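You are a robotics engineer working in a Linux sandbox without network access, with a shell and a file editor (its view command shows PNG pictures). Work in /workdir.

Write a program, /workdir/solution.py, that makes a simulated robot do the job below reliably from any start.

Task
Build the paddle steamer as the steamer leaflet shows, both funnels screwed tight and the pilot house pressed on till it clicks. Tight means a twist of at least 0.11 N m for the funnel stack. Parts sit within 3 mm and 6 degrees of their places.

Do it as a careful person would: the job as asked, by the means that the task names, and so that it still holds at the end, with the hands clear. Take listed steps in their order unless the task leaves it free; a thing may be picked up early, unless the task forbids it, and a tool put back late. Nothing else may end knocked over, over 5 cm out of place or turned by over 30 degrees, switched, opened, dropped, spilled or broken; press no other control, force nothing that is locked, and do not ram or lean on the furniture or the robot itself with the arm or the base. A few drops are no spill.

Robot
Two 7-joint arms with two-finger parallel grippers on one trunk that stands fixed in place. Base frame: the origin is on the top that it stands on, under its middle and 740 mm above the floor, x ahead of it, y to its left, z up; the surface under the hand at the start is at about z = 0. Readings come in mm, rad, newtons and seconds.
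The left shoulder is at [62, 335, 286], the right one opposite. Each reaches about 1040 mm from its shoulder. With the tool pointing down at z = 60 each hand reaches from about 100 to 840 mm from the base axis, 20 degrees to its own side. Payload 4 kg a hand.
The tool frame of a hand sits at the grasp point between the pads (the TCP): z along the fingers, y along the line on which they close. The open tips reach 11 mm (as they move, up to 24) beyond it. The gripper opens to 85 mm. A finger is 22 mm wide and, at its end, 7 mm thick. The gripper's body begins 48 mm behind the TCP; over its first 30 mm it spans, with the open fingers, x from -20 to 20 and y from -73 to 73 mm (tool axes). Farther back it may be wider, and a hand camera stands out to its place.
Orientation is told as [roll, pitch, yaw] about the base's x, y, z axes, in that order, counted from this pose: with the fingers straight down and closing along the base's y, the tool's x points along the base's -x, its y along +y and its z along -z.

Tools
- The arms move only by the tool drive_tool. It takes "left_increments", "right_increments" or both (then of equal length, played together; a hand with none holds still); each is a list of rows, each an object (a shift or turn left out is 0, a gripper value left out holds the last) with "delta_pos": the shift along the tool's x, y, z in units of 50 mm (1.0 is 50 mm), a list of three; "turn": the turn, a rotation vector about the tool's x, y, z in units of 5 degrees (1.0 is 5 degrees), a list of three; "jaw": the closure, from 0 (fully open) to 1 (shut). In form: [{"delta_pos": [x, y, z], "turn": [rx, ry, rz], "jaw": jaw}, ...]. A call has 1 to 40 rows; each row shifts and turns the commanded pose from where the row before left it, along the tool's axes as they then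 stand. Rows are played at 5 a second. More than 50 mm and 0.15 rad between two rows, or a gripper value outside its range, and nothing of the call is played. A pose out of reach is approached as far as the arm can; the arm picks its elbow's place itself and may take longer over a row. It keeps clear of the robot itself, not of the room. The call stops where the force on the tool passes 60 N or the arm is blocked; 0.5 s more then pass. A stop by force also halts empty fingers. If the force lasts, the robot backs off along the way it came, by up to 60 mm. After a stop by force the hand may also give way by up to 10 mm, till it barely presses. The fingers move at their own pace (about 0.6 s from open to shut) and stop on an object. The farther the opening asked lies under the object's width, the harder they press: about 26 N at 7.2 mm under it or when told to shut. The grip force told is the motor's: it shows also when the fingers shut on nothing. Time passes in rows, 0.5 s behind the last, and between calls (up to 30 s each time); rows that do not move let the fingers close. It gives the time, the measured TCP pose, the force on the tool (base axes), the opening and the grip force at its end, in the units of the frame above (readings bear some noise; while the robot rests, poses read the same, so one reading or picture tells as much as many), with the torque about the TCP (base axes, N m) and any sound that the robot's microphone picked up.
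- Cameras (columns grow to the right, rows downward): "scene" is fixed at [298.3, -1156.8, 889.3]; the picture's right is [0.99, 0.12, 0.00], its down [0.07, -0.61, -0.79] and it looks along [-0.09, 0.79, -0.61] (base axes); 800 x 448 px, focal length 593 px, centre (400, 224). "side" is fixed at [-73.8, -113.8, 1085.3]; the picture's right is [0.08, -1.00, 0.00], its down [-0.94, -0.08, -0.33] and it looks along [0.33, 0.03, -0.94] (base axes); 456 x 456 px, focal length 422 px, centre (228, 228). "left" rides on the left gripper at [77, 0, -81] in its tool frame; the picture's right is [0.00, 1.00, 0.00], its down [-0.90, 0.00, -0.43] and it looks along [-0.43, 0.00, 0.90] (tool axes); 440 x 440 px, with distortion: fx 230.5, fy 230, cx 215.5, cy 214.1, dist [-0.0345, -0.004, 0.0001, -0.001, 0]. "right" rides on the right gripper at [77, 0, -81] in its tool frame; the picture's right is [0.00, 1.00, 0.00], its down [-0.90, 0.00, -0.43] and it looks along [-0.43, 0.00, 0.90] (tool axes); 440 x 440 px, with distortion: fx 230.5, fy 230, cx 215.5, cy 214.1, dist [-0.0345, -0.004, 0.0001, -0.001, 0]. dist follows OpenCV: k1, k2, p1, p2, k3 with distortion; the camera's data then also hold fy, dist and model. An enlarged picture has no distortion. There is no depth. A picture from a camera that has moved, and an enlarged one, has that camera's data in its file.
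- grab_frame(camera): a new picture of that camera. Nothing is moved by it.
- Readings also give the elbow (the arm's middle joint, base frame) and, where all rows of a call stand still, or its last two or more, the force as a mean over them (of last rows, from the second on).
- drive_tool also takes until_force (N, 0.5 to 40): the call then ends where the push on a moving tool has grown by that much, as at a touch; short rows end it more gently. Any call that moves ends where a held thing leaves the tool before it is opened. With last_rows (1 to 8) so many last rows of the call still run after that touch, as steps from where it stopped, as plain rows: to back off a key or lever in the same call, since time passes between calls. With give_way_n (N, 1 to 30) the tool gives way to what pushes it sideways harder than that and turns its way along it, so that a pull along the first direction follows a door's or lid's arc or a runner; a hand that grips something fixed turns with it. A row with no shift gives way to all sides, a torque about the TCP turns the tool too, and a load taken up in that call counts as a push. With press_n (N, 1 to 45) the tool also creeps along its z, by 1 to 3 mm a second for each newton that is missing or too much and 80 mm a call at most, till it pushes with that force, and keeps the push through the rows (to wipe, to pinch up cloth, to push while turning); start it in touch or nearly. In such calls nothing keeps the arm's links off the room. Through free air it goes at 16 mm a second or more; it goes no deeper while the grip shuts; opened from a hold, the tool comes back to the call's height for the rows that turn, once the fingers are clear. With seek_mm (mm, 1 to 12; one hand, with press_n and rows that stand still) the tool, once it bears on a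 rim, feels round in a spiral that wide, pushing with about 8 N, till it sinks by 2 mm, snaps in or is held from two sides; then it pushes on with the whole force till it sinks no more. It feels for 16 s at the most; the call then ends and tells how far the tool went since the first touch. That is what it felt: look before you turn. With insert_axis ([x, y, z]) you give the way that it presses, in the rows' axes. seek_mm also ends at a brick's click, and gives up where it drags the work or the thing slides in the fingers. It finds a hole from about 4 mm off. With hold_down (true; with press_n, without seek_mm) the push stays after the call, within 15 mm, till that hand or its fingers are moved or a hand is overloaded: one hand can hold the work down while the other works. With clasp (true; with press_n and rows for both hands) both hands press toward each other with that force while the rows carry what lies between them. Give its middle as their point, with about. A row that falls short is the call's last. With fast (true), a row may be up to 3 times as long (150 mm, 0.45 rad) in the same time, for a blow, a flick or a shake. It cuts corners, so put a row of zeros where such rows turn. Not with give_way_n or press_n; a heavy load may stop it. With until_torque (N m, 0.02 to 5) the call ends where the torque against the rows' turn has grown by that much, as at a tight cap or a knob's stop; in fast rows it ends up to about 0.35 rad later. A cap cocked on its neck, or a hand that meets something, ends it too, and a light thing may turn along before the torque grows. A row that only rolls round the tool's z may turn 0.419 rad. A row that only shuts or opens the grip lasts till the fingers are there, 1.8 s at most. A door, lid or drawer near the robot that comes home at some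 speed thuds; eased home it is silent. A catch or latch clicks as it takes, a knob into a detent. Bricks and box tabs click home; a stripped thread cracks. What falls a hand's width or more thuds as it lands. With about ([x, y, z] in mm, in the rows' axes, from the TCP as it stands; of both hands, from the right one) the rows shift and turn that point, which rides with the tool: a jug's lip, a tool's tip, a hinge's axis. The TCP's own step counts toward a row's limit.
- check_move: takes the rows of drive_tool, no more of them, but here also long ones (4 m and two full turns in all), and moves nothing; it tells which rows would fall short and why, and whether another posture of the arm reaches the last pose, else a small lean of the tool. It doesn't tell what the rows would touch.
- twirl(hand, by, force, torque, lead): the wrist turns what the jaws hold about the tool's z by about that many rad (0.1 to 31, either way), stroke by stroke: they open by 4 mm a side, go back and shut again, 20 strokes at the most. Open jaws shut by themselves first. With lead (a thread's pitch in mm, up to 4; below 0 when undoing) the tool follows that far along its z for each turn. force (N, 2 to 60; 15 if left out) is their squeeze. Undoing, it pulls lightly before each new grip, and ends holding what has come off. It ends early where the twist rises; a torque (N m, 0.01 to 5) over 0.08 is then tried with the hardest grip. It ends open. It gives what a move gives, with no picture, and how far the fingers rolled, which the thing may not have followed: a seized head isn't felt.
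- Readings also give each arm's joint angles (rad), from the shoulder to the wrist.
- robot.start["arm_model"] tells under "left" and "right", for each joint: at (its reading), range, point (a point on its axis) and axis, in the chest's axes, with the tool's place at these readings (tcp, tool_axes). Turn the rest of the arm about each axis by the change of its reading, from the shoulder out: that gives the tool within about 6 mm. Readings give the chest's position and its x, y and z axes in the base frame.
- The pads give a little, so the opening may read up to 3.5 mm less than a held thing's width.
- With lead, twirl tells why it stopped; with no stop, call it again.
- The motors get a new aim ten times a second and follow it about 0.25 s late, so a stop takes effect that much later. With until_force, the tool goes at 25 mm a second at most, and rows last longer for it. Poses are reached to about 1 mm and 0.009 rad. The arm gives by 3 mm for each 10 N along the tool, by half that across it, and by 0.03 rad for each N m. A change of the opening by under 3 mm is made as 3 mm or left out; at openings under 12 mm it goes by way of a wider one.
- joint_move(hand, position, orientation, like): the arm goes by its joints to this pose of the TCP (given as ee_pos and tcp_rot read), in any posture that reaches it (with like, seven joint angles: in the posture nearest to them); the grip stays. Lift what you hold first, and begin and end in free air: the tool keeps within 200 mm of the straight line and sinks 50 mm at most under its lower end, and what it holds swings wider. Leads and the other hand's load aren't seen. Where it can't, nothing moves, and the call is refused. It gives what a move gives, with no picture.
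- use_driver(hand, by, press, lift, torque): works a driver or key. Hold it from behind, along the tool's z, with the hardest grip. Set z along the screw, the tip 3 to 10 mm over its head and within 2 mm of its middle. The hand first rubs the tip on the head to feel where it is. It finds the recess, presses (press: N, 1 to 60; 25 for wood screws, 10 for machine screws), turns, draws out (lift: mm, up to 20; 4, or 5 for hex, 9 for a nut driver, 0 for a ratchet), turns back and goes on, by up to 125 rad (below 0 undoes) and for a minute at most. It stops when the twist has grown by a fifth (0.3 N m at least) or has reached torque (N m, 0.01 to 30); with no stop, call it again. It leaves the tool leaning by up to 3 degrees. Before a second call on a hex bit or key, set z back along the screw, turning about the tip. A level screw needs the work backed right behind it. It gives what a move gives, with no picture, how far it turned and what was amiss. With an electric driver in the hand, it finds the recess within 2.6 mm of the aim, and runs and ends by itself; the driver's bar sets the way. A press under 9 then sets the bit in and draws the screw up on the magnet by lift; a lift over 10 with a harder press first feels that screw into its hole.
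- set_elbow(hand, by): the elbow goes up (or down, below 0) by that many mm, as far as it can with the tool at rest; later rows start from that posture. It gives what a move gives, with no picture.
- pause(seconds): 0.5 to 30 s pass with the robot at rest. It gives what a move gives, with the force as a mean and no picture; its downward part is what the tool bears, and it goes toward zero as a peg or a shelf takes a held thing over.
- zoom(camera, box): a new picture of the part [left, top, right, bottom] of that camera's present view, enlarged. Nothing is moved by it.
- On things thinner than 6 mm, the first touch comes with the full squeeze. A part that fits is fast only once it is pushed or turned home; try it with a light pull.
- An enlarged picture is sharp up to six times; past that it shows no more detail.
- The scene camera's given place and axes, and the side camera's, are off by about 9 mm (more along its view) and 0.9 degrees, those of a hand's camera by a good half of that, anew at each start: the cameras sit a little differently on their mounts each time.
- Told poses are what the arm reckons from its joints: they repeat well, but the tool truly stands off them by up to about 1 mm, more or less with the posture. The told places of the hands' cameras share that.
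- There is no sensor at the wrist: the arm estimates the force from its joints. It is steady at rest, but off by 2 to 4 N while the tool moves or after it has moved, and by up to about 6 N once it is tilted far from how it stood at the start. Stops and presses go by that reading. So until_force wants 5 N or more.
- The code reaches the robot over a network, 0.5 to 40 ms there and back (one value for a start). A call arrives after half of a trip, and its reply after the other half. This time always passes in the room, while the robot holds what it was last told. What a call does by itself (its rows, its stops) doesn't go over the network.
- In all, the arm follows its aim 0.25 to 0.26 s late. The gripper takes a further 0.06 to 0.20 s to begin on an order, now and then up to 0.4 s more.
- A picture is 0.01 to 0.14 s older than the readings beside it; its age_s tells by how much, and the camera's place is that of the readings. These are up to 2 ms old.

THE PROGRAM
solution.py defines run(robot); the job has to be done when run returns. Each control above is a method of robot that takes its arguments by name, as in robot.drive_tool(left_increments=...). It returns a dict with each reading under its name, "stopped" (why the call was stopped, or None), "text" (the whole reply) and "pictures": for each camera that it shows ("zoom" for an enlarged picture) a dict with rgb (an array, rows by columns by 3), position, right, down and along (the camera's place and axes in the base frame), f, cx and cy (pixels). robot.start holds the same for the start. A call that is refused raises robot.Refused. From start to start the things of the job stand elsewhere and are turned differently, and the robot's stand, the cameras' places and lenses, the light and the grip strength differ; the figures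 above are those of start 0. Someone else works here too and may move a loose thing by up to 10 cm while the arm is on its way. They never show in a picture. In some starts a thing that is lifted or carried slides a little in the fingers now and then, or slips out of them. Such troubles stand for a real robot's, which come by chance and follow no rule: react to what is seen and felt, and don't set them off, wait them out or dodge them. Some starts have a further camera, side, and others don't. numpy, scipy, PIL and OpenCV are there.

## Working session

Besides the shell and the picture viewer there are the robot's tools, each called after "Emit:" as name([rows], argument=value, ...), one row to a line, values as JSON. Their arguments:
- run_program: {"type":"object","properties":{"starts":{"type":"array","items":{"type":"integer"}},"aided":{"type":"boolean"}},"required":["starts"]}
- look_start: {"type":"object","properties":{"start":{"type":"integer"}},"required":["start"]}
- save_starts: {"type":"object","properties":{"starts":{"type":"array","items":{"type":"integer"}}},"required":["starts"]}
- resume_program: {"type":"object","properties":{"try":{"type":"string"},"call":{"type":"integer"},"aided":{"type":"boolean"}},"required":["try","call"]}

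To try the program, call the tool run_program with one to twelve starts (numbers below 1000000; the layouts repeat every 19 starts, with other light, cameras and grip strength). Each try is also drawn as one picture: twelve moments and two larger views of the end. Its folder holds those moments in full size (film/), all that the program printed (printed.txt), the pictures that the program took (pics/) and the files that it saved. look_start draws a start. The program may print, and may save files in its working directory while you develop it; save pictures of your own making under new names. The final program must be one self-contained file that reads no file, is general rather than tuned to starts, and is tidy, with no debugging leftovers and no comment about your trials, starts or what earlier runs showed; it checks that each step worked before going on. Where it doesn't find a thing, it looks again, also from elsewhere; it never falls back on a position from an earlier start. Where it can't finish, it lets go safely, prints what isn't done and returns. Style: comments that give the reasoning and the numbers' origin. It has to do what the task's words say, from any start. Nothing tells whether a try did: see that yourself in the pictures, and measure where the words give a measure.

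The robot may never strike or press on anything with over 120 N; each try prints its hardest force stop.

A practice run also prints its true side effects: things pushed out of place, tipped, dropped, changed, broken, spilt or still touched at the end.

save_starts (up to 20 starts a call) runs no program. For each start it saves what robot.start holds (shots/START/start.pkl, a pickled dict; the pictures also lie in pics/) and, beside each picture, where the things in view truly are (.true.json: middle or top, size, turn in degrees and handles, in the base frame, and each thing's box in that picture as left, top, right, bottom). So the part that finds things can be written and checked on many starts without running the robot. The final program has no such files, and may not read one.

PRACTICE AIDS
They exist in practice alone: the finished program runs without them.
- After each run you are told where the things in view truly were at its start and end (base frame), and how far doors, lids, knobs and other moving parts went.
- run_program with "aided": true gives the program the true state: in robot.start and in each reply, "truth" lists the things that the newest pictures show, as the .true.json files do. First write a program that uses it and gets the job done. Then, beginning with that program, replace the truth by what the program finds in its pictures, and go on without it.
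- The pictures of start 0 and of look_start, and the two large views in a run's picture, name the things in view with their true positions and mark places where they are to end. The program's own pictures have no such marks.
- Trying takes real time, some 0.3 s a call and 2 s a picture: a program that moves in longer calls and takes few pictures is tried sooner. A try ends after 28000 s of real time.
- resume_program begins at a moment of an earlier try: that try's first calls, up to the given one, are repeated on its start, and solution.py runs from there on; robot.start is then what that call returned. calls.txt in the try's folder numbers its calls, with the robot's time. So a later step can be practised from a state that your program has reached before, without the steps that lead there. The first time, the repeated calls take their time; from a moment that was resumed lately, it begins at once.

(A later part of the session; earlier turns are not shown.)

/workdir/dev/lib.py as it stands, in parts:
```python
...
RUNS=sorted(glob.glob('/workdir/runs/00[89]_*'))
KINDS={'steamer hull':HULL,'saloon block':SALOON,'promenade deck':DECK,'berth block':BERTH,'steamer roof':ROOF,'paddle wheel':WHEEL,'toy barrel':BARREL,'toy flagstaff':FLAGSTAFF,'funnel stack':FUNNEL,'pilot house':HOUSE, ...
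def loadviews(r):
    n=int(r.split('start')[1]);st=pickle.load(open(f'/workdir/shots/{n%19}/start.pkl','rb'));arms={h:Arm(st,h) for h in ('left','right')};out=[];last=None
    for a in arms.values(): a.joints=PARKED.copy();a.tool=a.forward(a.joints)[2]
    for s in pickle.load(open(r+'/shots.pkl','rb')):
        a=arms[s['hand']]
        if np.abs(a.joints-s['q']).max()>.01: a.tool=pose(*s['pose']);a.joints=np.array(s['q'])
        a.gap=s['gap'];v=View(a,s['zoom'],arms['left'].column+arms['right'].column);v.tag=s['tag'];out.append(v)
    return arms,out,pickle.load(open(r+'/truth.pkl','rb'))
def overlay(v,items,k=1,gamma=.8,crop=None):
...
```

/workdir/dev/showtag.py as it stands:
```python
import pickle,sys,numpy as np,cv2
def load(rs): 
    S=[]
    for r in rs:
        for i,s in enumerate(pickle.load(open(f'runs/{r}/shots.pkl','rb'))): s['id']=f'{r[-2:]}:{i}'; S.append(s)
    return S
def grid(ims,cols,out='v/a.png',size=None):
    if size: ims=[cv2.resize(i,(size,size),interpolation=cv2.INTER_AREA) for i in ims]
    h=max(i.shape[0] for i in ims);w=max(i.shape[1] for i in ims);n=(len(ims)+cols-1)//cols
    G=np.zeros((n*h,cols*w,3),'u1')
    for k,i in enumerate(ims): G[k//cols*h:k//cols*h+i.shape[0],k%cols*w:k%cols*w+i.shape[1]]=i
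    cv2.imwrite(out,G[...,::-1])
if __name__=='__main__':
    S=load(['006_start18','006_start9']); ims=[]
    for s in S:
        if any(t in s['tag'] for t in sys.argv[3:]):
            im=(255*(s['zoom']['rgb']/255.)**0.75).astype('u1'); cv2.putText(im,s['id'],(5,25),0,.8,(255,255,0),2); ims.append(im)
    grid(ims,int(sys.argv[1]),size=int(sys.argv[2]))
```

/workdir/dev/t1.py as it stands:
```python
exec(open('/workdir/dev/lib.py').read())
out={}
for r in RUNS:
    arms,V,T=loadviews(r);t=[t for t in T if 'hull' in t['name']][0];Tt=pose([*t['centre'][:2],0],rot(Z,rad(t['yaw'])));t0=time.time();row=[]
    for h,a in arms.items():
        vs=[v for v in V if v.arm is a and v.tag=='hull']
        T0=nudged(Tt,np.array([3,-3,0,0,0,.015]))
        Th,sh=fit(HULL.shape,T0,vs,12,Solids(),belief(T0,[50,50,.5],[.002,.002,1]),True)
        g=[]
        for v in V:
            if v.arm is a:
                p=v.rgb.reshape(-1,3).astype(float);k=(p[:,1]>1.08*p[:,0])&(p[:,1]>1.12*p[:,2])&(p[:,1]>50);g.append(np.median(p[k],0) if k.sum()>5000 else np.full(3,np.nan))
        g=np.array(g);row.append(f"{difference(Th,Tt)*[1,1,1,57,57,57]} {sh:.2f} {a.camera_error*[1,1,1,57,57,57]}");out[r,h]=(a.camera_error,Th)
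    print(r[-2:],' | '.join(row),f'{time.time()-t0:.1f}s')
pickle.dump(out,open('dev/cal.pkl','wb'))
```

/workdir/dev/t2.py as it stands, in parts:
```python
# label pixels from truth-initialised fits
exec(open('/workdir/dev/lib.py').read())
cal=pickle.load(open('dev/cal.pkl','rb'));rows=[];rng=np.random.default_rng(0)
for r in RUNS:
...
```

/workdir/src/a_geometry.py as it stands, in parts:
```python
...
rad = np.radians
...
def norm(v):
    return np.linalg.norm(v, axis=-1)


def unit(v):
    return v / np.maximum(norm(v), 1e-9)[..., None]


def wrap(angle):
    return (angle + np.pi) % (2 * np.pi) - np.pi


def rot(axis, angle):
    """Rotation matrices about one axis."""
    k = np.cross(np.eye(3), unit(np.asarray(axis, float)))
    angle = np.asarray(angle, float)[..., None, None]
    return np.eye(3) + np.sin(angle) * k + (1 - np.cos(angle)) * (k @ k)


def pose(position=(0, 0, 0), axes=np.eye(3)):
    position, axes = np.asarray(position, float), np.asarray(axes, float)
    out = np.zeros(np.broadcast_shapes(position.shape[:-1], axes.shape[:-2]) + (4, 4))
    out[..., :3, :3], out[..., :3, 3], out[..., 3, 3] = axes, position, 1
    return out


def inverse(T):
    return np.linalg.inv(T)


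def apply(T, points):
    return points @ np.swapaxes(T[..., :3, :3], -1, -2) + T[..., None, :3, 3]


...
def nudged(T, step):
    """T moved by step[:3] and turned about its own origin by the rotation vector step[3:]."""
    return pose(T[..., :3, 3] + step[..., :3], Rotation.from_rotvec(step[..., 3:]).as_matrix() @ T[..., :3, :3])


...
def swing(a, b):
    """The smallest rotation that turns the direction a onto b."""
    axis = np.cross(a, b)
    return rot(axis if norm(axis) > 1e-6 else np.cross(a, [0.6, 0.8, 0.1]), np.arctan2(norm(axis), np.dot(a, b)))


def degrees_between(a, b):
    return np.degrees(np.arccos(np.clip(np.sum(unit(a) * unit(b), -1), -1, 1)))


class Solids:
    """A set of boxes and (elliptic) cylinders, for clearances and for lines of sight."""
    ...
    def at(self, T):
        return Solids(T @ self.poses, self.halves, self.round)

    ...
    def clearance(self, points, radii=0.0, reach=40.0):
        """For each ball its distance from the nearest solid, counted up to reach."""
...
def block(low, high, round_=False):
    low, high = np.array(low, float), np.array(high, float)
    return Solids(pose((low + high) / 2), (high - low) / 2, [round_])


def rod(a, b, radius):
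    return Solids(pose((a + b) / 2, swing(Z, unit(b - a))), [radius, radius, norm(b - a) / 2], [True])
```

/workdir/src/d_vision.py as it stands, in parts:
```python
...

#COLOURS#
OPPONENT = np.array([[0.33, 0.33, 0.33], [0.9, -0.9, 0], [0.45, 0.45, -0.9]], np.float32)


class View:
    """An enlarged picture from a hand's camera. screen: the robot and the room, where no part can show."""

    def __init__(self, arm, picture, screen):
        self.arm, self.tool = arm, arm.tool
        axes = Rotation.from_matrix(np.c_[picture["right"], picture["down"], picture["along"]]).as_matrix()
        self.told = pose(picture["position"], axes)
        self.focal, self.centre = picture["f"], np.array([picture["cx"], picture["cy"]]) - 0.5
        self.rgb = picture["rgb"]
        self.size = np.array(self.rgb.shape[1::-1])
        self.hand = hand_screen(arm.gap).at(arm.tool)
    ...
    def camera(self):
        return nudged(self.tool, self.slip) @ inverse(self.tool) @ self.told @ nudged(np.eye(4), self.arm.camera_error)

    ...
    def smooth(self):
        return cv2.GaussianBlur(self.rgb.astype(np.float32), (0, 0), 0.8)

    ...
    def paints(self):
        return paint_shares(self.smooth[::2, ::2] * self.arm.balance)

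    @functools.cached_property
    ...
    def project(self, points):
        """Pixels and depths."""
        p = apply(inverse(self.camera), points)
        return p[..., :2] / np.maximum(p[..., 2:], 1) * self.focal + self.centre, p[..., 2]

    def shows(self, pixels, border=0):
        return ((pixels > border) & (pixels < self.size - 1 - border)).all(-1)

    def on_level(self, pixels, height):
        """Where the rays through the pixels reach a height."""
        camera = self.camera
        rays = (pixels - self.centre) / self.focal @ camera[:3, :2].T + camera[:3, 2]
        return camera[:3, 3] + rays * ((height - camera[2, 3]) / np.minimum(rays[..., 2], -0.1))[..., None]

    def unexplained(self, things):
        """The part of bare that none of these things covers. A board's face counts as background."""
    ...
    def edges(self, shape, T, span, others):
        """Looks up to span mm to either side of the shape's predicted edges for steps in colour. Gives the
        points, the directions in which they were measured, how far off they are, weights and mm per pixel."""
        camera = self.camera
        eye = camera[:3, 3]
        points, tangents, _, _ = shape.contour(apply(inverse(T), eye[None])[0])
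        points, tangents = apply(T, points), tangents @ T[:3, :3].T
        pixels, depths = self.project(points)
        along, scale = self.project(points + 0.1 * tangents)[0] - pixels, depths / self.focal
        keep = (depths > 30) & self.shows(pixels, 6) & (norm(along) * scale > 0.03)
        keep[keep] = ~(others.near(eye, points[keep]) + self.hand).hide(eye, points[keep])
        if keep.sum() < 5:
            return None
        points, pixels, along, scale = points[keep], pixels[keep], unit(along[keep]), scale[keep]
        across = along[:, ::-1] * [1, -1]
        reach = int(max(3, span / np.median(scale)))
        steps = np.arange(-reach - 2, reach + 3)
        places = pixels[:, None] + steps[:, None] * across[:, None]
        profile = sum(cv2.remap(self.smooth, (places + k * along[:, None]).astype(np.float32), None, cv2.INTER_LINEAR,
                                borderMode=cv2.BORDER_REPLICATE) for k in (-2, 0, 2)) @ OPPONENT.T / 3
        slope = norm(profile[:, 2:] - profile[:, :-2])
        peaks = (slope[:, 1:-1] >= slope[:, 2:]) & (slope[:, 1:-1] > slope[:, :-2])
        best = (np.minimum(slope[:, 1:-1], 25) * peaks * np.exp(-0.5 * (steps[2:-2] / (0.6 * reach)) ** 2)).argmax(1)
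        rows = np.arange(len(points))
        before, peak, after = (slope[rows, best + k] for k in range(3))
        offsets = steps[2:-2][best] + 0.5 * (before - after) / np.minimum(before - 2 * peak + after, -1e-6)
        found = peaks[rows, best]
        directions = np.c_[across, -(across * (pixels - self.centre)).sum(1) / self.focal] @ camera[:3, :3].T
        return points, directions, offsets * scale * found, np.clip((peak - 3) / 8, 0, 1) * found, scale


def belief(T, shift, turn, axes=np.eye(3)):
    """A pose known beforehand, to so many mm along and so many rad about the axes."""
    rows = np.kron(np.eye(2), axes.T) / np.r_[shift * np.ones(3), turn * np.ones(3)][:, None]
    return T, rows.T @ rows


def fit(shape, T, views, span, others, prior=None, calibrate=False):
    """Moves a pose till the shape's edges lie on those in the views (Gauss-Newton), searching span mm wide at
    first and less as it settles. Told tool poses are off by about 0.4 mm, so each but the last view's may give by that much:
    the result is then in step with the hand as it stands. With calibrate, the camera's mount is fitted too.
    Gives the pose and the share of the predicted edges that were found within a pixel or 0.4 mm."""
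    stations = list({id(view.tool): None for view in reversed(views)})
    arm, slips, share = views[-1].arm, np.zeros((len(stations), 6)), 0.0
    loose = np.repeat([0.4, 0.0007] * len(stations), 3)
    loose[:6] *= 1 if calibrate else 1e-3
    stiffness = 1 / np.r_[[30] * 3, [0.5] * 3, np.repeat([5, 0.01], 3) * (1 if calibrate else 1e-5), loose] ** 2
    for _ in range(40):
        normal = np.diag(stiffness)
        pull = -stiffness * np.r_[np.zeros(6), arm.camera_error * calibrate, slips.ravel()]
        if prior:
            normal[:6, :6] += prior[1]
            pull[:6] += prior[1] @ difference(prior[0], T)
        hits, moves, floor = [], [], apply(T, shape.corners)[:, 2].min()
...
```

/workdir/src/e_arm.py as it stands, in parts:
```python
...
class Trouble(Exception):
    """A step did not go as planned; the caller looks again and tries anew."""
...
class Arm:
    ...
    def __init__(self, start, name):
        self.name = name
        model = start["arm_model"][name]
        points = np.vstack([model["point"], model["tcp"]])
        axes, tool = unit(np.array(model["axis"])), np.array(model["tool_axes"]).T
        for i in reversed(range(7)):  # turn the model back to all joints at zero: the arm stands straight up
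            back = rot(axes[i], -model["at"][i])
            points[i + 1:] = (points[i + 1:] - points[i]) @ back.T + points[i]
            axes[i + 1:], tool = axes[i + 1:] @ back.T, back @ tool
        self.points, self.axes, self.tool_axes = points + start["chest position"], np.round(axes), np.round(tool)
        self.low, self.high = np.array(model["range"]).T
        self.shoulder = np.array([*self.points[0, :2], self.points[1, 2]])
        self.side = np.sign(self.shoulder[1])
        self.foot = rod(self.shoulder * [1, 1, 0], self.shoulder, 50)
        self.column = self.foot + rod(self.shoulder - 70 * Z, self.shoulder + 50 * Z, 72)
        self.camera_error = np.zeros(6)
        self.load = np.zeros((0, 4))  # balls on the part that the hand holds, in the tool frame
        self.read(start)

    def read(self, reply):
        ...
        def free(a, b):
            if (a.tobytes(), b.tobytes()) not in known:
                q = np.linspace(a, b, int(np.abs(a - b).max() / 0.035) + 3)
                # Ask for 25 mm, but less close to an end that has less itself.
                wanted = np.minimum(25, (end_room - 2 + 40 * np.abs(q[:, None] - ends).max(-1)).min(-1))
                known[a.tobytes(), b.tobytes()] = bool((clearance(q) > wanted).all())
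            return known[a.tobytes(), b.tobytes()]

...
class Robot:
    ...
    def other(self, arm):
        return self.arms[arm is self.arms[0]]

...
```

View /workdir/v/a.png

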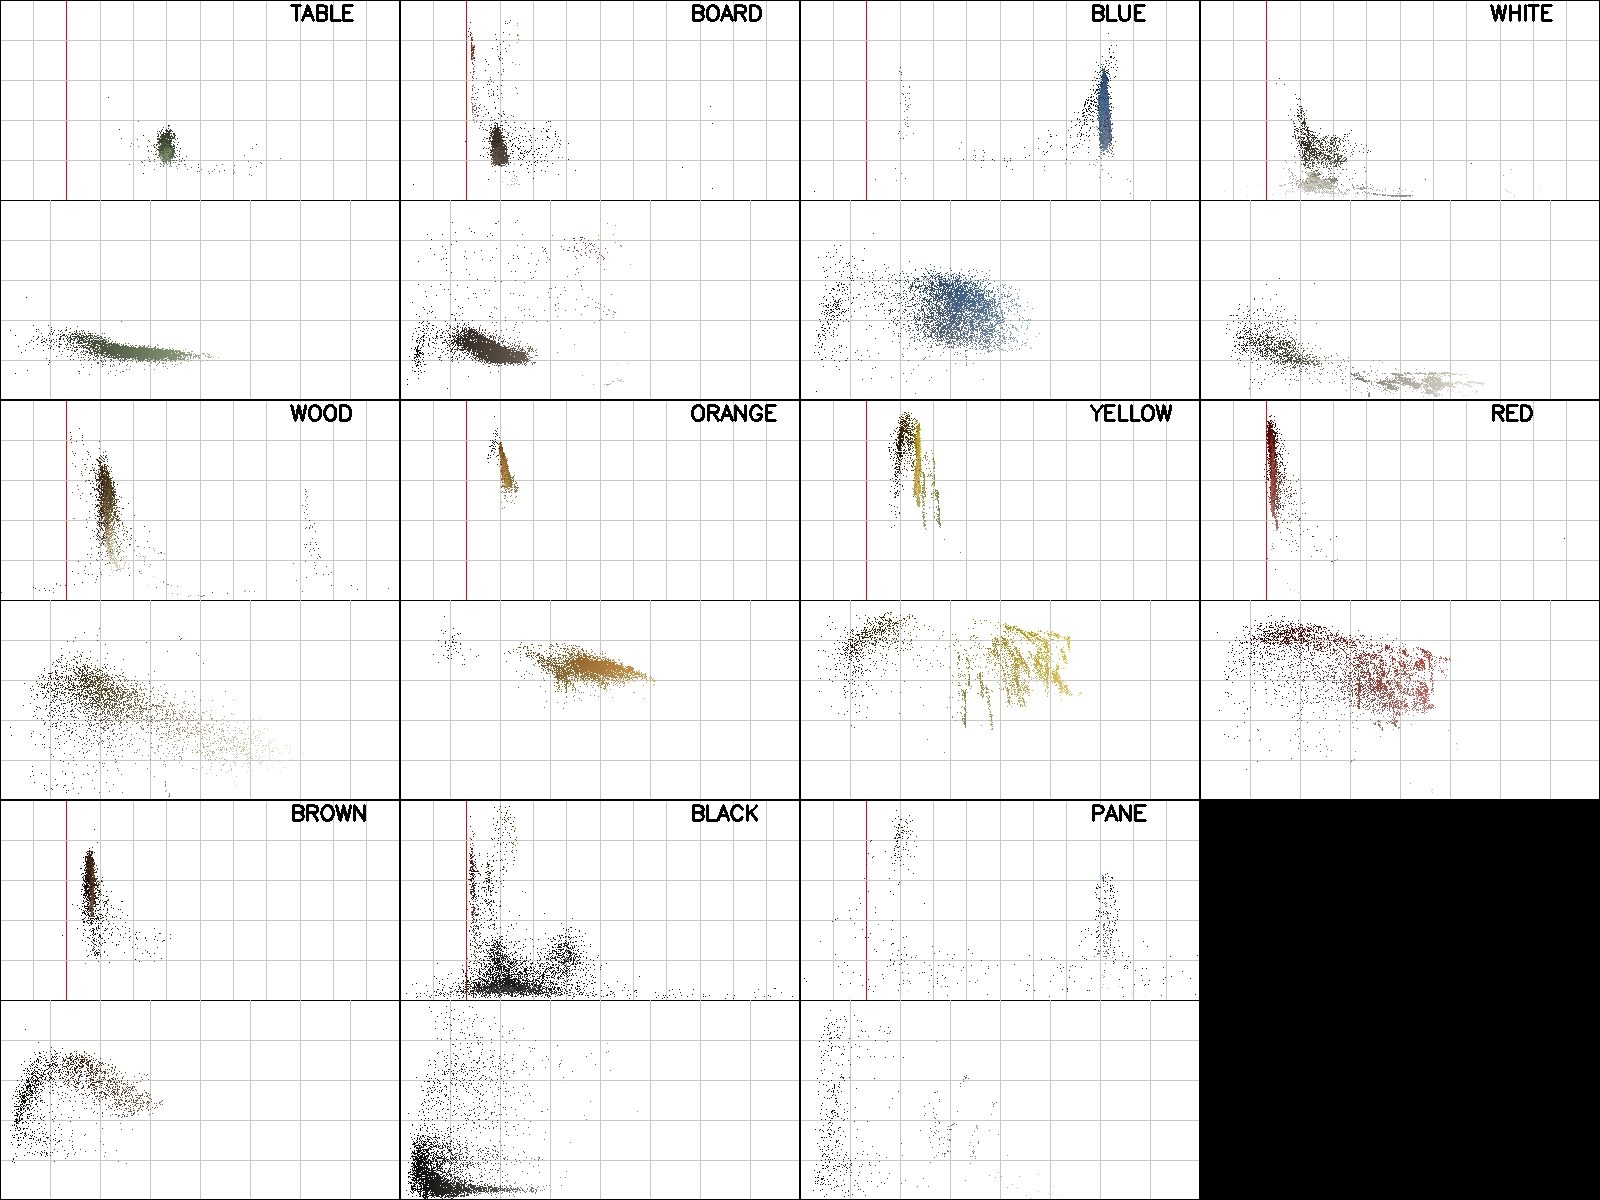

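```bash
cd /workdir && python - <<'E'
s=open('src/d_vision.py').read()
s=s.replace("#COLOURS#\n",'''# Each camera is balanced so that the table looks like TABLE_RGB. Then every paint keeps to these ranges
# of hue (degrees), saturation and value; paints that look different in the shade have a second row.
TABLE_RGB = np.array([110, 125, 95])
PAINT_RANGES = [(TABLE, 75, 106, 0.14, 0.5, 25, 400), (BOARD, 22, 36, 0.15, 0.38, 42, 168),
                (BLUE, 180, 230, 0.17, 2, 12, 400), (RED, -10, 12.5, 0.33, 2, 25, 400),
                (WHITE, -99, 400, -1, 0.14, 135, 400), (WHITE, 34, 74, 0.08, 0.42, 35, 150),
                (WOOD, 28, 50, 0.38, 0.7, 35, 200), (WOOD, 29, 54, 0.14, 0.5, 155, 400),
                (ORANGE, 26, 40, 0.52, 2, 30, 400), (BROWN, 13, 28, 0.37, 0.8, 16, 185),
                (YELLOW, 41, 68, 0.36, 2, 100, 400), (YELLOW, 26, 50, 0.62, 2, 30, 160),
                (BLACK, -99, 400, -1, 0.12, 1, 140), (BLACK, -99, 400, -1, 0.36, 1, 42),
                (PANE, 180, 260, 0.1, 2, 1, 400), (PANE, -99, 400, -1, 2, 1, 55)]
''')
s=s.replace('''

class View:''','''

def paint_shares(rgb):
    """For each pixel and each paint, from 0 to 1, how well the one matches the other."""
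    hue, saturation, value = cv2.split(cv2.cvtColor(rgb.astype(np.float32), cv2.COLOR_RGB2HSV))
    hue, value = (hue + 60) % 360 - 60, np.log(value + 2)
    shares = np.zeros((PANE + 1, *hue.shape), np.float32)
    for paint, h0, h1, s0, s1, v0, v1 in PAINT_RANGES:
        inside = np.minimum.reduce([(hue - h0) / 4, (h1 - hue) / 4, (saturation - s0) / 0.04, (s1 - saturation) / 0.04,
                                    (value - np.log(v0)) / 0.15, (np.log(v1) - value) / 0.15])
        shares[paint] = np.maximum(shares[paint], np.clip(inside + 0.5, 0, 1))
    return np.moveaxis(shares, 0, -1)


def colour_balance(views):
    """The gains that give the table, the largest green thing in these views, its standard colour."""
    rgb = np.concatenate([view.rgb[::3, ::3].reshape(-1, 3) for view in views]).astype(np.float32)
    hue, saturation, value = cv2.cvtColor(rgb[None], cv2.COLOR_RGB2HSV)[0].T
    green = (hue > 62) & (hue < 160) & (saturation > 0.12) & (value > 35)
    if green.mean() < 0.03:
        raise Trouble("the table is not in view")
    gains = TABLE_RGB / np.median(rgb[green], 0)
    return TABLE_RGB / np.median(rgb[paint_shares(rgb[None] * gains)[0, :, TABLE] > 0.5], 0)


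class View:''',1)
s=s.replace("        return paint_shares(self.smooth[::2, ::2] * self.arm.balance)\n","""        \"\"\"At half size. Burnt-out white is kept white.\"\"\"
        return paint_shares(np.minimum(self.smooth[::2, ::2] * self.arm.balance, 255 * self.arm.balance.min()))
""")
s=s.replace('''    def on_level(self''','''    def cells(self, pixels):
        """Rows and columns in the half-size maps."""
        cells = np.clip(pixels / 2 + 0.5, 0, (self.size - 1) // 2).astype(int)
        return cells[..., 1], cells[..., 0]

    def on_level(self''')
s=s.replace("points, tangents, _, _ = shape","points, tangents, outward, colours = shape")
s=s.replace("""        across = along[:, ::-1] * [1, -1]
""","""        across = along[:, ::-1] * [1, -1]
        directions = np.c_[across, -(across * (pixels - self.centre)).sum(1) / self.focal] @ camera[:3, :3].T
""")
s=s.replace("""        directions = np.c_[across, -(across * (pixels - self.centre)).sum(1) / self.focal] @ camera[:3, :3].T
        return points, directions, offsets * scale * found, np.clip((peak - 3) / 8, 0, 1) * found, scale
""","""        weights = np.clip((peak - 3) / 8, 0, 1) * found * (0.3 + trust[rows, best] if span > 1.5 else 1)
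        return points, directions, offsets * scale * found, weights, scale
""")
s=s.replace("steps = np.arange(-reach - 2, reach + 3)","steps = np.arange(-reach - 3, reach + 4)")
s=s.replace("slope = norm(profile[:, 2:] - profile[:, :-2])","slope = norm(profile[:, 3:-1] - profile[:, 1:-3])")
s=s.replace("""        best = (np.minimum(slope[:, 1:-1], 25) * peaks * np.exp(-0.5 * (steps[2:-2] / (0.6 * reach)) ** 2)).argmax(1)
""","""        # An edge of the outline is trusted more if the part's own paint ends there.
        paint = self.paints[(*self.cells(places), colours[keep, None])]
        side = np.sign((outward[keep] @ T[:3, :3].T * directions).sum(1))
        trust, steps = np.maximum((paint[:, :-6] - paint[:, 6:]) * side[:, None], 0), steps[3:-3]
        nearness = np.exp(-0.5 * (steps / (0.6 * reach)) ** 2)
        best = (np.minimum(slope[:, 1:-1], 25) * peaks * nearness * (0.5 + trust)).argmax(1)
""")
s=s.replace("offsets = steps[2:-2][best]","offsets = steps[best]")
s+='''

def paint_match(shape, poses, views, masks, count=110):
    """For each pose the area (mm2, summed over the views) whose paint matches, less the area that doesn't,
    and the whole area that was judged. The table or a board where the part should be counts fully against."""
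    score, seen = np.zeros(len(poses)), np.zeros(len(poses))
    cumulated = np.cumsum(shape.areas)
    picked = np.searchsorted(cumulated, (np.arange(count) * 0.618034 % 1) * cumulated[-1])
    for view, mask in zip(views, masks):
        pixels, depths = view.project(apply(poses, shape.middle[None]))
        rows = np.flatnonzero(view.shows(pixels[:, 0], -shape.radius * view.focal / np.maximum(depths[:, 0], 50)[:, None]))
        pixels, depths = view.project(apply(poses[rows], shape.points[picked]))
        eyes = np.einsum("nij,ni->nj", poses[rows, :3, :3], view.camera[:3, 3] - poses[rows, :3, 3])
        facing = np.maximum((unit(eyes[:, None] - shape.points[picked]) * shape.normals[picked]).sum(-1), 0)
        cells = view.cells(pixels)
        area = facing * view.shows(pixels) * mask[cells] * cumulated[-1] / count
        match = view.paints[(*cells, shape.colours[picked])]
        against = 0.4 + 0.6 * np.maximum(view.paints[(*cells, TABLE)], view.paints[(*cells, BOARD)])
        score[rows] += (area * (match - (1 - match) * against)).sum(1)
        seen[rows] += area.sum(1)
    return score, seen


def guesses(kind, views, masks, rng, count=4000):
    """Random resting poses, each with one spot of the kind's main colour on a pixel of that colour."""
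    shape, found = kind.shape, []
    lit = [np.argwhere(mask & (view.paints[..., kind.colour] > 0.6))[:, ::-1] * 2.0 for view, mask in zip(views, masks)]
    total = sum(map(len, lit))
    rests = np.array([swing(up, Z) for ups in kind.rests for up in ups])
    floors = (rests @ shape.corners.T)[:, 2].min(1)
    for view, pixels in zip(views, lit):
        n = count * len(pixels) // max(total, 1)
        rest = rng.integers(len(rests), size=n) * (rng.random(n) < 0.8)
        axes = rot(Z, rng.uniform(0, 2 * np.pi, n)) @ rests[rest]
        # It lies on the table, a board or a board's rails, or now and then on something higher.
        height = np.where(rng.random(n) < 0.9, rng.choice([0, 9, 9, 17], n), rng.uniform(0, 100, n)) - floors[rest]
        weights = shape.areas * (shape.colours == kind.colour)
        spots = np.einsum("nij,nj->ni", axes, shape.points[rng.choice(len(weights), n, p=weights / weights.sum())])
        if n:
            found.append(pose(view.on_level(rng.choice(pixels, n), height + spots[:, 2]) - spots, axes))
    return np.concatenate(found) if found else np.zeros((0, 4, 4))


def climb(shape, poses, judge, rng, rounds=9):
    """Improves the best poses by random small changes; gives a few that differ from each other."""
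    scores, middle = judge(poses), pose(shape.middle)
    for k in range(rounds + 1):
        order, kept = np.argsort(-scores)[:400], []
        marks = apply(poses[order], shape.middle + np.array([X, -X, Z]) * shape.radius / 2)
        while len(order) and len(kept) < max(5, 40 * 0.75 ** k):
            kept.append(order[0])
            apart = norm(marks - marks[0]).max(1) > 0.3 * shape.radius
            order, marks = order[apart], marks[apart]
        poses, scores = poses[kept], scores[kept]
        if k == rounds:
            return poses[scores > 0.3 * max(scores[0], 0)]
        size = 0.22 * shape.radius * 0.8 ** k * rng.uniform(0.2, 1, (len(poses), 36, 1))
        steps = rng.normal(size=(len(poses), 36, 6)) * size * np.r_[1, 1, 0.5, np.array([0.7, 0.7, 1.5]) / shape.radius]
        parents = np.repeat(poses, 36, 0)
        children = nudged(parents @ middle, steps.reshape(-1, 6)) @ inverse(middle)
        poses, scores = np.concatenate([poses, children]), np.concatenate([scores, judge(children)])
'''
open('src/d_vision.py','w').write(s)
s=open('src/e_arm.py').read()
s=s.replace("        self.camera_error = np.zeros(6)\n","        self.camera_error, self.balance = np.zeros(6), np.ones(3)\n")
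open('src/e_arm.py','w').write(s)
s=open('dev/lib.py').read()
s=s.replace("    return arms,out,","    for a in arms.values(): a.balance=colour_balance([v for v in out if v.arm is a and v.tag=='tile'])\n    return arms,out,")
open('dev/lib.py','w').write(s)
s=open('dev/t1.py').read()
s=s.replace("vs,12,","vs,16,").replace("[3,-3,0,0,0,.015]","[6,-6,0,0,0,.025]").replace("{a.camera_error*[1,1,1,57,57,57]}","")
open('dev/t1.py','w').write(s)
E
python dev/t1.py
```

```text
38 [ 0.07 -1.8   0.21 -0.03  0.04  0.04] 0.95  | [ 0.71 -0.03 -0.18 -0.07 -0.01 -0.06] 0.94  1.1s
39 [-0.44 -0.86  0.01 -0.03 -0.01 -0.16] 0.94  | [ 1.73  0.97  0.04  0.04 -0.15 -0.01] 0.94  1.1s
40 [ 1.53 -1.2   0.18  0.01 -0.04 -0.15] 0.94  | [ 0.38  0.75 -0.02 -0.02 -0.12 -0.21] 0.94  1.1s
41 [ 1.71  1.19  0.16 -0.04 -0.02 -0.08] 0.94  | [ 0.3  -0.05 -0.07 -0.04 -0.05 -0.08] 0.94  1.1s
42 [ 2.14  1.19  0.34  0.01 -0.2  -0.04] 0.94  | [-0.26 -0.5  -0.06  0.01 -0.04  0.19] 0.94  1.0s
43 [0.95 1.1  0.13 0.02 0.08 0.5 ] 0.93  | [-1.13 -0.95 -0.17 -0.02  0.12  0.52] 0.95  1.0s
44 [-0.12  2.27  0.42  0.02  0.02  0.14] 0.94  | [-0.03 -0.21 -0.17 -0.03  0.03  0.13] 0.92  1.1s
45 [-0.47  1.51  0.18  0.1   0.06  0.12] 0.94  | [-0.47 -0.96 -0.01  0.09  0.08  0.09] 0.90  1.3s
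46 [ 1.02 -0.08  0.08  0.15  0.04 -0.03] 0.95  | [-0.54  0.39  0.24  0.09 -0.03 -0.01] 0.94  1.1s
47 [ 0.5  -2.32  0.21 -0.12  0.04 -0.19] 0.94  | [-0.57 -0.59 -0.2  -0.12  0.06 -0.27] 0.93  1.0s
48 [ 1.35 -0.19  0.09 -0.01 -0.08 -0.36] 0.92  | [-0.33  0.06 -0.24 -0.05 -0.07 -0.36] 0.93  1.1s
49 [ 1.26  1.39  0.03  0.05 -0.1  -0.46] 0.93  | [-0.01  0.17 -0.01  0.01 -0.07 -0.49] 0.91  1.1s
50 [-0.64  0.89  0.14 -0.04  0.05  0.03] 0.93  | [ 0.94 -0.69 -0.06 -0.01 -0.01 -0.11] 0.94  1.1s
51 [-0.09  1.14  0.18  0.01  0.01  0.44] 0.94  | [-0.43 -0.5  -0.09 -0.02  0.08  0.43] 0.94  1.1s
52 [ 0.43  1.82  0.2   0.1  -0.07  0.17] 0.94  | [-0.43 -0.5  -0.31  0.09 -0.04  0.21] 0.94  1.1s
53 [ 0.81  0.11 -0.22 -0.07 -0.06  0.27] 0.93  | [-1.07 -0.23 -0.18 -0.08 -0.    0.17] 0.94  1.1s
54 [-0.72 -0.17  0.17  0.13 -0.1  -0.38] 0.94  | [ 0.22  0.4   0.03  0.08 -0.05 -0.28] 0.93  1.2s
55 [ 1.11 -0.36  0.01  0.07 -0.    0.32] 0.94  | [-0.18  0.22 -0.23  0.04 -0.04  0.43] 0.92  1.2s
56 [ 1.12 -1.46  0.09  0.01 -0.08  0.12] 0.94  | [ 0.75  0.64 -0.06  0.05 -0.06  0.05] 0.93  1.1s
```

```bash
cd /workdir && python - <<'E'
s=open('src/d_vision.py').read()
s=s.replace("""    stations = list({id(view.tool): None for view in reversed(views)})
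    arm, slips, share = views[-1].arm, np.zeros((len(stations), 6)), 0.0
    loose = np.repeat([0.4, 0.0007] * len(stations), 3)
""","""    arm = views[-1].arm
    slack = {id(view.tool): [0.4, 0.0007] if view.arm is arm else [1.5, 0.002] for view in reversed(views)}
    stations, loose = list(slack), np.repeat(list(slack.values()), 3)
    slips, share = np.zeros((len(stations), 6)), 0.0
""")
s=s.replace("""so each but the last view's may give by that much:
    the result""","""(1.5 between the arms), so all but the last may give by that much:
    the result""")
open('src/d_vision.py','w').write(s)
E
cat > src/f_world.py <<'E'

# ----------------------------------------------------------------------------------------------
# The world: the room round the table, and where the things on it lie.
# ----------------------------------------------------------------------------------------------

FAR = 3000
POLE = rod(np.zeros(3), np.array([-200, 0, 800.0]), 45) + block([-75, -45, 0], [80, 45, 125])  # between the arms


def room_solids(left, right, back, leaflets=()):
    """The table, a wall on the left and at the back, the saw table on the right (200 mm high with its
    boxes, more at its mitre gauge) and leaflets that lean back by 27 degrees."""
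    solids = (POLE + block([-FAR, -FAR, -FAR], [FAR, FAR, 0]) + block([-FAR, left, 0], [FAR, FAR, FAR])
              + block([back, -FAR, 0], [FAR, FAR, FAR]) + block([-FAR, -FAR, 0], [FAR, right, 200])
              + block([-FAR, -FAR, 0], [120, right - 30, 250]))
    for foot, half in leaflets:
        solids += block([0, -half, 0], [200, half, 300]).at(foot @ pose(axes=rot(Y, rad(27))))
    return solids


# Till the room has been seen: keep high above the table, and within what any stand of the robot leaves free.
UNSEEN_ROOM = room_solids(545, -440, 660, [(pose([440, 0, 0]), FAR)])
UNSEEN_THINGS = block([-FAR, -FAR, 0], [FAR, FAR, 115])


def measure_room(views):
    """The room, from a plan of the table top that is put together from the views."""
    cell = 2.0
    xs, ys = np.arange(130, 580, cell), np.arange(-800, 900, cell)
    ground = np.stack(np.meshgrid(xs, ys, [0], indexing="ij"), -1)[:, :, 0]
    plan, seen = np.zeros(ground.shape), np.zeros(ground.shape[:2])
    for view in views:
        pixels, _ = view.project(ground)
        shows, paints = view.shows(pixels), view.paints[view.cells(pixels)]
        plan += np.dstack([paints[..., TABLE], paints[..., BOARD], paints[..., [WHITE, WOOD]].max(-1)]) * shows[..., None]
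        seen += shows
    green, _, paper = np.moveaxis(plan / np.maximum(seen, 1)[..., None], -1, 0)
    strips = ys[ndimage.median_filter(green[xs < 430].mean(0), 7) > 0.35]
    if len(strips) * cell < 150:
        raise Trouble("the table's edges were not seen")
    # A leaflet's foot is a line 420 mm long, nearly along y, with paper behind it and none in front.
    step = ndimage.correlate1d(paper * (xs > 380)[:, None], np.r_[-np.ones(3), 0, np.ones(3)] / 3, axis=0)
    slopes = np.linspace(-0.08, 0.08, 21)
    lines = np.array([ndimage.uniform_filter1d(
        cv2.warpAffine(step, np.array([[1, 0, 0], [-slope, 1, slope * len(ys) / 2]]), step.shape[::-1]),
        int(420 / cell), axis=1, mode="constant") for slope in slopes])
    leaflets = []
    while lines.max() > 0.3:
        k, i, j = np.unravel_index(lines.argmax(), lines.shape)
        foot = [xs[i] + slopes[k] * (j - len(ys) / 2) * cell, ys[j], 0]
        leaflets.append((pose(foot, rot(Z, -slopes[k])), 235))
        lines[:, :, np.abs(ys - ys[j]) < 380] = 0
    back = max([foot[0, 3] + 190 for foot, _ in leaflets], default=600)
    return room_solids(strips.max() - 3, strips.min() - 3, back, leaflets)


class Thing:
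    """A part or a board, where it was last seen, and the views that show it there."""

    def __init__(self, kind, T, views=()):
        self.kind, self.pose, self.views = kind, T, list(views)
        self.seat = None  # its pose in the hull's frame, once it is built in

    @property
    def middle(self):
        return apply(self.pose, self.kind.shape.middle[None])[0]

    @property
    def solids(self):
        return self.kind.shape.solids.at(self.pose)


def solids_of(things):
    return sum((thing.solids for thing in things), Solids())


def showing(views, shape, T):
    """The views that have some of the shape in them."""
    return [view for view in views if view.shows(view.project(apply(T, shape.corners[::7]))[0], 6).mean() > 0.12]


def best_pose(kind, starts, views, masks, others, span, doubt):
    """Fits the edges from each start and keeps the pose that edges and paint support best. Gives None unless
    both do: a true pose has 0.6 to 0.95 of its edges, a false one rarely 0.45. doubt: mm and rad."""
    shape, found = kind.shape, [(0, None)]
    for start in starts:
        near = showing(views, shape, start)
        if near:
            T, share = fit(shape, start, near, span, others, belief(start, *doubt))
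            score, seen = paint_match(shape, T[None], views, masks, 400)
            if share > 0.5 and score[0] > 0.1 * seen[0] and seen[0] > 0.05 * shape.areas.sum():
                found.append((share + 0.3 * score[0] / seen[0], T))
    return max(found, key=lambda entry: entry[0])[1]


def find(kind, views, known, room, rng):
    """Looks through the views for a thing of this kind that is none of the known ones."""
    shape, masks = kind.shape, [view.unexplained(known) for view in views]

    def judge(poses):
        # Nothing reaches into the table or a wall, and few things lie higher than a board's rails.
        floor = (poses[:, 2, :3] @ shape.corners[::5].T).min(1) + poses[:, 2, 3]
        odd = np.maximum(-floor - 1, 0) / 10 + np.clip(floor - 17, 0, 10) / 100
        odd += room.clearance(apply(poses, shape.middle[None])[:, 0]) < 1
        return paint_match(shape, poses, views, masks)[0] - odd * shape.areas.sum() / 4

    poses = guesses(kind, views, masks, rng)
    if not len(poses):
        return None
    starts = [T @ turn for T in climb(shape, poses, judge, rng)[:3] for turn in kind.alike]
    T = best_pose(kind, starts, views, masks, solids_of(known), 2 + shape.radius / 30, (5, 0.15))
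    return None if T is None else Thing(kind, T, showing(views, shape, T))


# Large things are looked for first, so that their colours can't pass for a small one's.
KIT = [HULL, SALOON, DECK, BERTH, ROOF, WHEEL, TRAY, TRAY, HOUSE, FUNNEL, FUNNEL, BARREL, BARREL, FLAGSTAFF]
E
cat > dev/t4.py <<'E'
exec(open('/workdir/dev/lib.py').read())
cal=pickle.load(open('dev/cal.pkl','rb'));rng=np.random.default_rng(0);W={}
for r in RUNS:
    if len(sys.argv)>1 and r[-2:] not in sys.argv[1:]: continue
    arms,V,T=loadviews(r);V=[v for v in V if v.tag=='tile'];t0=time.time()
    for h,a in arms.items(): a.camera_error=cal[r,h][0]
    room=measure_room(V);row=[f"L{room.poses[3,1,3]-room.halves[3,1]:.0f} R{room.poses[5,1,3]+room.halves[5,1]:.0f}"]
    row+=[str(np.round(apply(p,-h[None]*[1,0,1])[0,:2]).astype(int)) for p,h in zip(room.poses[7:],room.halves[7:])]
    row+=[str([[int(t['centre'][0]-96.5),int(t['centre'][1])] for t in T if 'leaflet' in t['name']])]
    for v in V: v.screen+=room
    known=[]
    for K in KIT:
        th=find(K,V,known,room,rng)
        if th is None: row.append('MISS '+K.name);continue
        known.append(th);ts=[t for t in T if KINDS.get(t['name']) is K]
        if not ts: continue
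        t=min(ts,key=lambda t:norm(th.middle-t['centre']));e=th.middle-t['centre'];R=th.pose[:3,:3];tilt=degrees_between(R[:,2],Z);dy=np.degrees(wrap(np.arctan2(R[1,0],R[0,0])-rad(t['yaw'])))
        if K.round or t['tilt']>30: dy=0
        if K is HOUSE: dy=(dy+45)%90-45
        if K is WHEEL: dy=(dy+90)%180-90
        dt=tilt-t['tilt'] if K is not BARREL else abs(tilt-90)-abs(t['tilt']-90)
        if (norm(e)>3.5 and not(K is TRAY and norm(e)>200)) or abs(dy)>4 and norm(e)<200 or abs(dt)>4: row.append(f'{K.name}{e.round()} yaw{dy:.0f} tilt{tilt:.0f}/{t["tilt"]}')
    W[r]=(room,[(list(KINDS.values()).index(t.kind),t.pose) for t in known])
    print(r[-2:],' '.join(row),f'{time.time()-t0:.0f}s',flush=True)
if len(sys.argv)==1: pickle.dump({k:((v[0].poses,v[0].halves,v[0].round),v[1]) for k,v in W.items()},open('dev/worlds.pkl','wb'))
E
python dev/t4.py
```

```text
38 L539 R-639 [508 186] [ 510 -278] [380 624] [ 382 -658] [[507, -275], [507, 185]] berth block[ 1. -0. -0.] yaw-0 tilt179/0 roof[ 1.  0. -9.] yaw0 tilt178/0 barrel[ 2. -2. -3.] yaw0 tilt3/0 barrel[-0. -5. -0.] yaw0 tilt7/0 23s
39 L641 R-539 [504 314] [ 510 -176] [ 380 -604] [381 694] [[507, -175], [503, 309]] hull[11.  5. -1.] yaw-0 tilt0/0 promenade deck[ 1. -2. -3.] yaw0 tilt2/0 berth block[ 1. -1. -3.] yaw0 tilt16/17 roof[  2.  -1. -10.] yaw-1 tilt179/0 MISS paddle wheel pilot house[ 2. -1. -3.] yaw-0 tilt1/0 funnel[ 2. -1. -3.] yaw0 tilt90/91 barrel[-1.  3. -1.] yaw0 tilt13/0 barrel[-0. -1. -4.] yaw0 tilt4/0 20s
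40 L739 R-435 [510 -76] [490 390] [ 382 -640] [[487, 386], [507, -75]] roof[ 2.  1. -8.] yaw0 tilt175/5 barrel[ 1. -1. -7.] yaw0 tilt8/0 barrel[ 2. -1. -8.] yaw0 tilt6/0 19s
41 L545 R-639 [ 508 -276] [380 628] [500 204] [ 380 -656] [[507, -275], [498, 199]] roof[ 0.  0. -9.] yaw-0 tilt179/0 MISS funnel MISS barrel 19s
42 L695 R-487 [ 508 -124] [503 332] [ 380 -692] [380 712] [[499, 329], [507, -125]] saloon block[ 2.  4. -0.] yaw-0 tilt1/0 promenade deck[2. 2. 1.] yaw-1 tilt1/0 berth block[-0.  0.  0.] yaw-0 tilt179/0 roof[-2.  0. -9.] yaw-0 tilt171/10 MISS paddle wheel MISS funnel barrel[-1.  2. -7.] yaw0 tilt4/0 barrel[-2.  2. -4.] yaw0 tilt3/0 19s
43 L643 R-537 [ 506 -174] [508 286] [ 380 -594] [382 666] [[507, -175], [507, 285]] roof[-2.  0. -9.] yaw0 tilt178/0 MISS paddle wheel barrel[-2.  2. -4.] yaw0 tilt5/0 flagstaff[-15.  -9.   2.] yaw166 tilt1/0 19s
44 L645 R-539 [508 286] [ 508 -176] [ 380 -632] [380 666] [[507, 285], [507, -175]] promenade deck[-0.  0. -0.] yaw0 tilt178/0 roof[ 0. -1. -8.] yaw-0 tilt180/0 MISS paddle wheel barrel[-0.  2. -2.] yaw0 tilt5/0 20s
45 L695 R-487 [ 456 -124] [448 356] [ 382 -692] [380 736] [[457, -125], [448, 357]] berth block[-1. -0.  2.] yaw179 tilt7/8 roof[-1. -0. -7.] yaw0 tilt179/0 paddle wheel[1. 2. 4.] yaw0 tilt0/135 barrel[-1.  2. -6.] yaw0 tilt4/0 barrel[ 1.  4. -6.] yaw0 tilt8/0 25s
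46 L593 R-587 [ 508 -224] [496 288] [380 668] [ 380 -604] [[493, 280], [507, -225]] promenade deck[-1.  1.  2.] yaw0 tilt179/0 roof[ 0.  0. -7.] yaw-0 tilt175/5 MISS paddle wheel pilot house[-0.  3.  2.] yaw0 tilt8/0 barrel[ 2.  1. -6.] yaw0 tilt4/0 20s
47 L739 R-437 [508 -78] [508 386] [ 382 -640] [[507, 385], [507, -75]] roof[-1. -0. -8.] yaw0 tilt178/0 barrel[ 1. -2. -5.] yaw0 tilt2/0 barrel[  2.  -0. -13.] yaw0 tilt13/0 20s
48 L641 R-537 [510 288] [ 508 -174] [ 380 -590] [380 668] [[507, 285], [507, -175]] promenade deck[-0. -0.  1.] yaw-0 tilt178/0 berth block[1. 1. 1.] yaw-0 tilt178/0 roof[ 0.  2. -9.] yaw0 tilt173/6 MISS paddle wheel barrel[ 1. -0. -4.] yaw0 tilt5/0 barrel[ 2. -1. -3.] yaw0 tilt5/0 flagstaff[-152.  669.   -1.] yaw0 tilt84/67 20s
49 L545 R-637 [ 508 -276] [510 188] [380 620] [ 382 -656] [[507, 185]] berth block[-0.  0.  1.] yaw-1 tilt179/0 roof[-1.  1. -9.] yaw-0 tilt178/0 paddle wheel[ 2.  3. -1.] yaw0 tilt45/180 pilot house[-1. -2. -2.] yaw-0 tilt5/0 barrel[ 0.  2. -2.] yaw0 tilt5/0 21s
50 L543 R-639 [ 508 -278] [508 186] [380 632] [ 380 -702] [[507, 185]] promenade deck[-0. -2. -4.] yaw0 tilt4/0 roof[-0.  1. -9.] yaw0 tilt170/10 paddle wheel[ 1.  1. -1.] yaw0 tilt0/90 MISS board 26s
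51 L695 R-487 [ 508 -124] [508 336] [ 380 -700] [380 716] [[507, 335], [507, -125]] roof[-1. -0. -9.] yaw-0 tilt179/0 MISS barrel 20s
52 L545 R-637 [ 506 -274] [490 170] [380 642] [ 380 -700] [[507, -275], [489, 168]] roof[-1.  2. -9.] yaw0 tilt174/6 MISS funnel barrel[ 0.  2. -6.] yaw0 tilt6/0 25s
53 L743 R-437 [508 -74] [489 464] [ 382 -642] [[487, 455], [507, -75]] roof[-1.  1. -8.] yaw0 tilt174/6 paddle wheel[ 1.  1. -1.] yaw-1 tilt45/0 MISS barrel MISS barrel 18s
54 L743 R-435 [508 -74] [506 386] [ 382 -638] [[507, 385], [507, -75]] roof[-0.  1. -8.] yaw0 tilt180/0 funnel[-1. -2. -8.] yaw0 tilt84/87 21s
55 L541 R-637 [ 508 -276] [497 202] [380 630] [ 380 -720] [[495, 204], [507, -275]] promenade deck[ 0. -0.  2.] yaw0 tilt178/0 roof[ 0.  0. -9.] yaw-0 tilt179/0 MISS paddle wheel board[0. 1. 1.] yaw-180 tilt1/0 board[1. 0. 1.] yaw-180 tilt0/0 pilot house[-21. 856.   3.] yaw-7 tilt8/0 barrel[ 1. -1. -3.] yaw0 tilt1/0 flagstaff[-15. 657. -20.] yaw98 tilt96/0 21s
56 L741 R-435 [508 -74] [510 388] [ 382 -638] [[507, -75], [507, 385]] roof[ 1.  1. -8.] yaw0 tilt174/6 barrel[ 0.  0. -1.] yaw0 tilt85/90 21s
```

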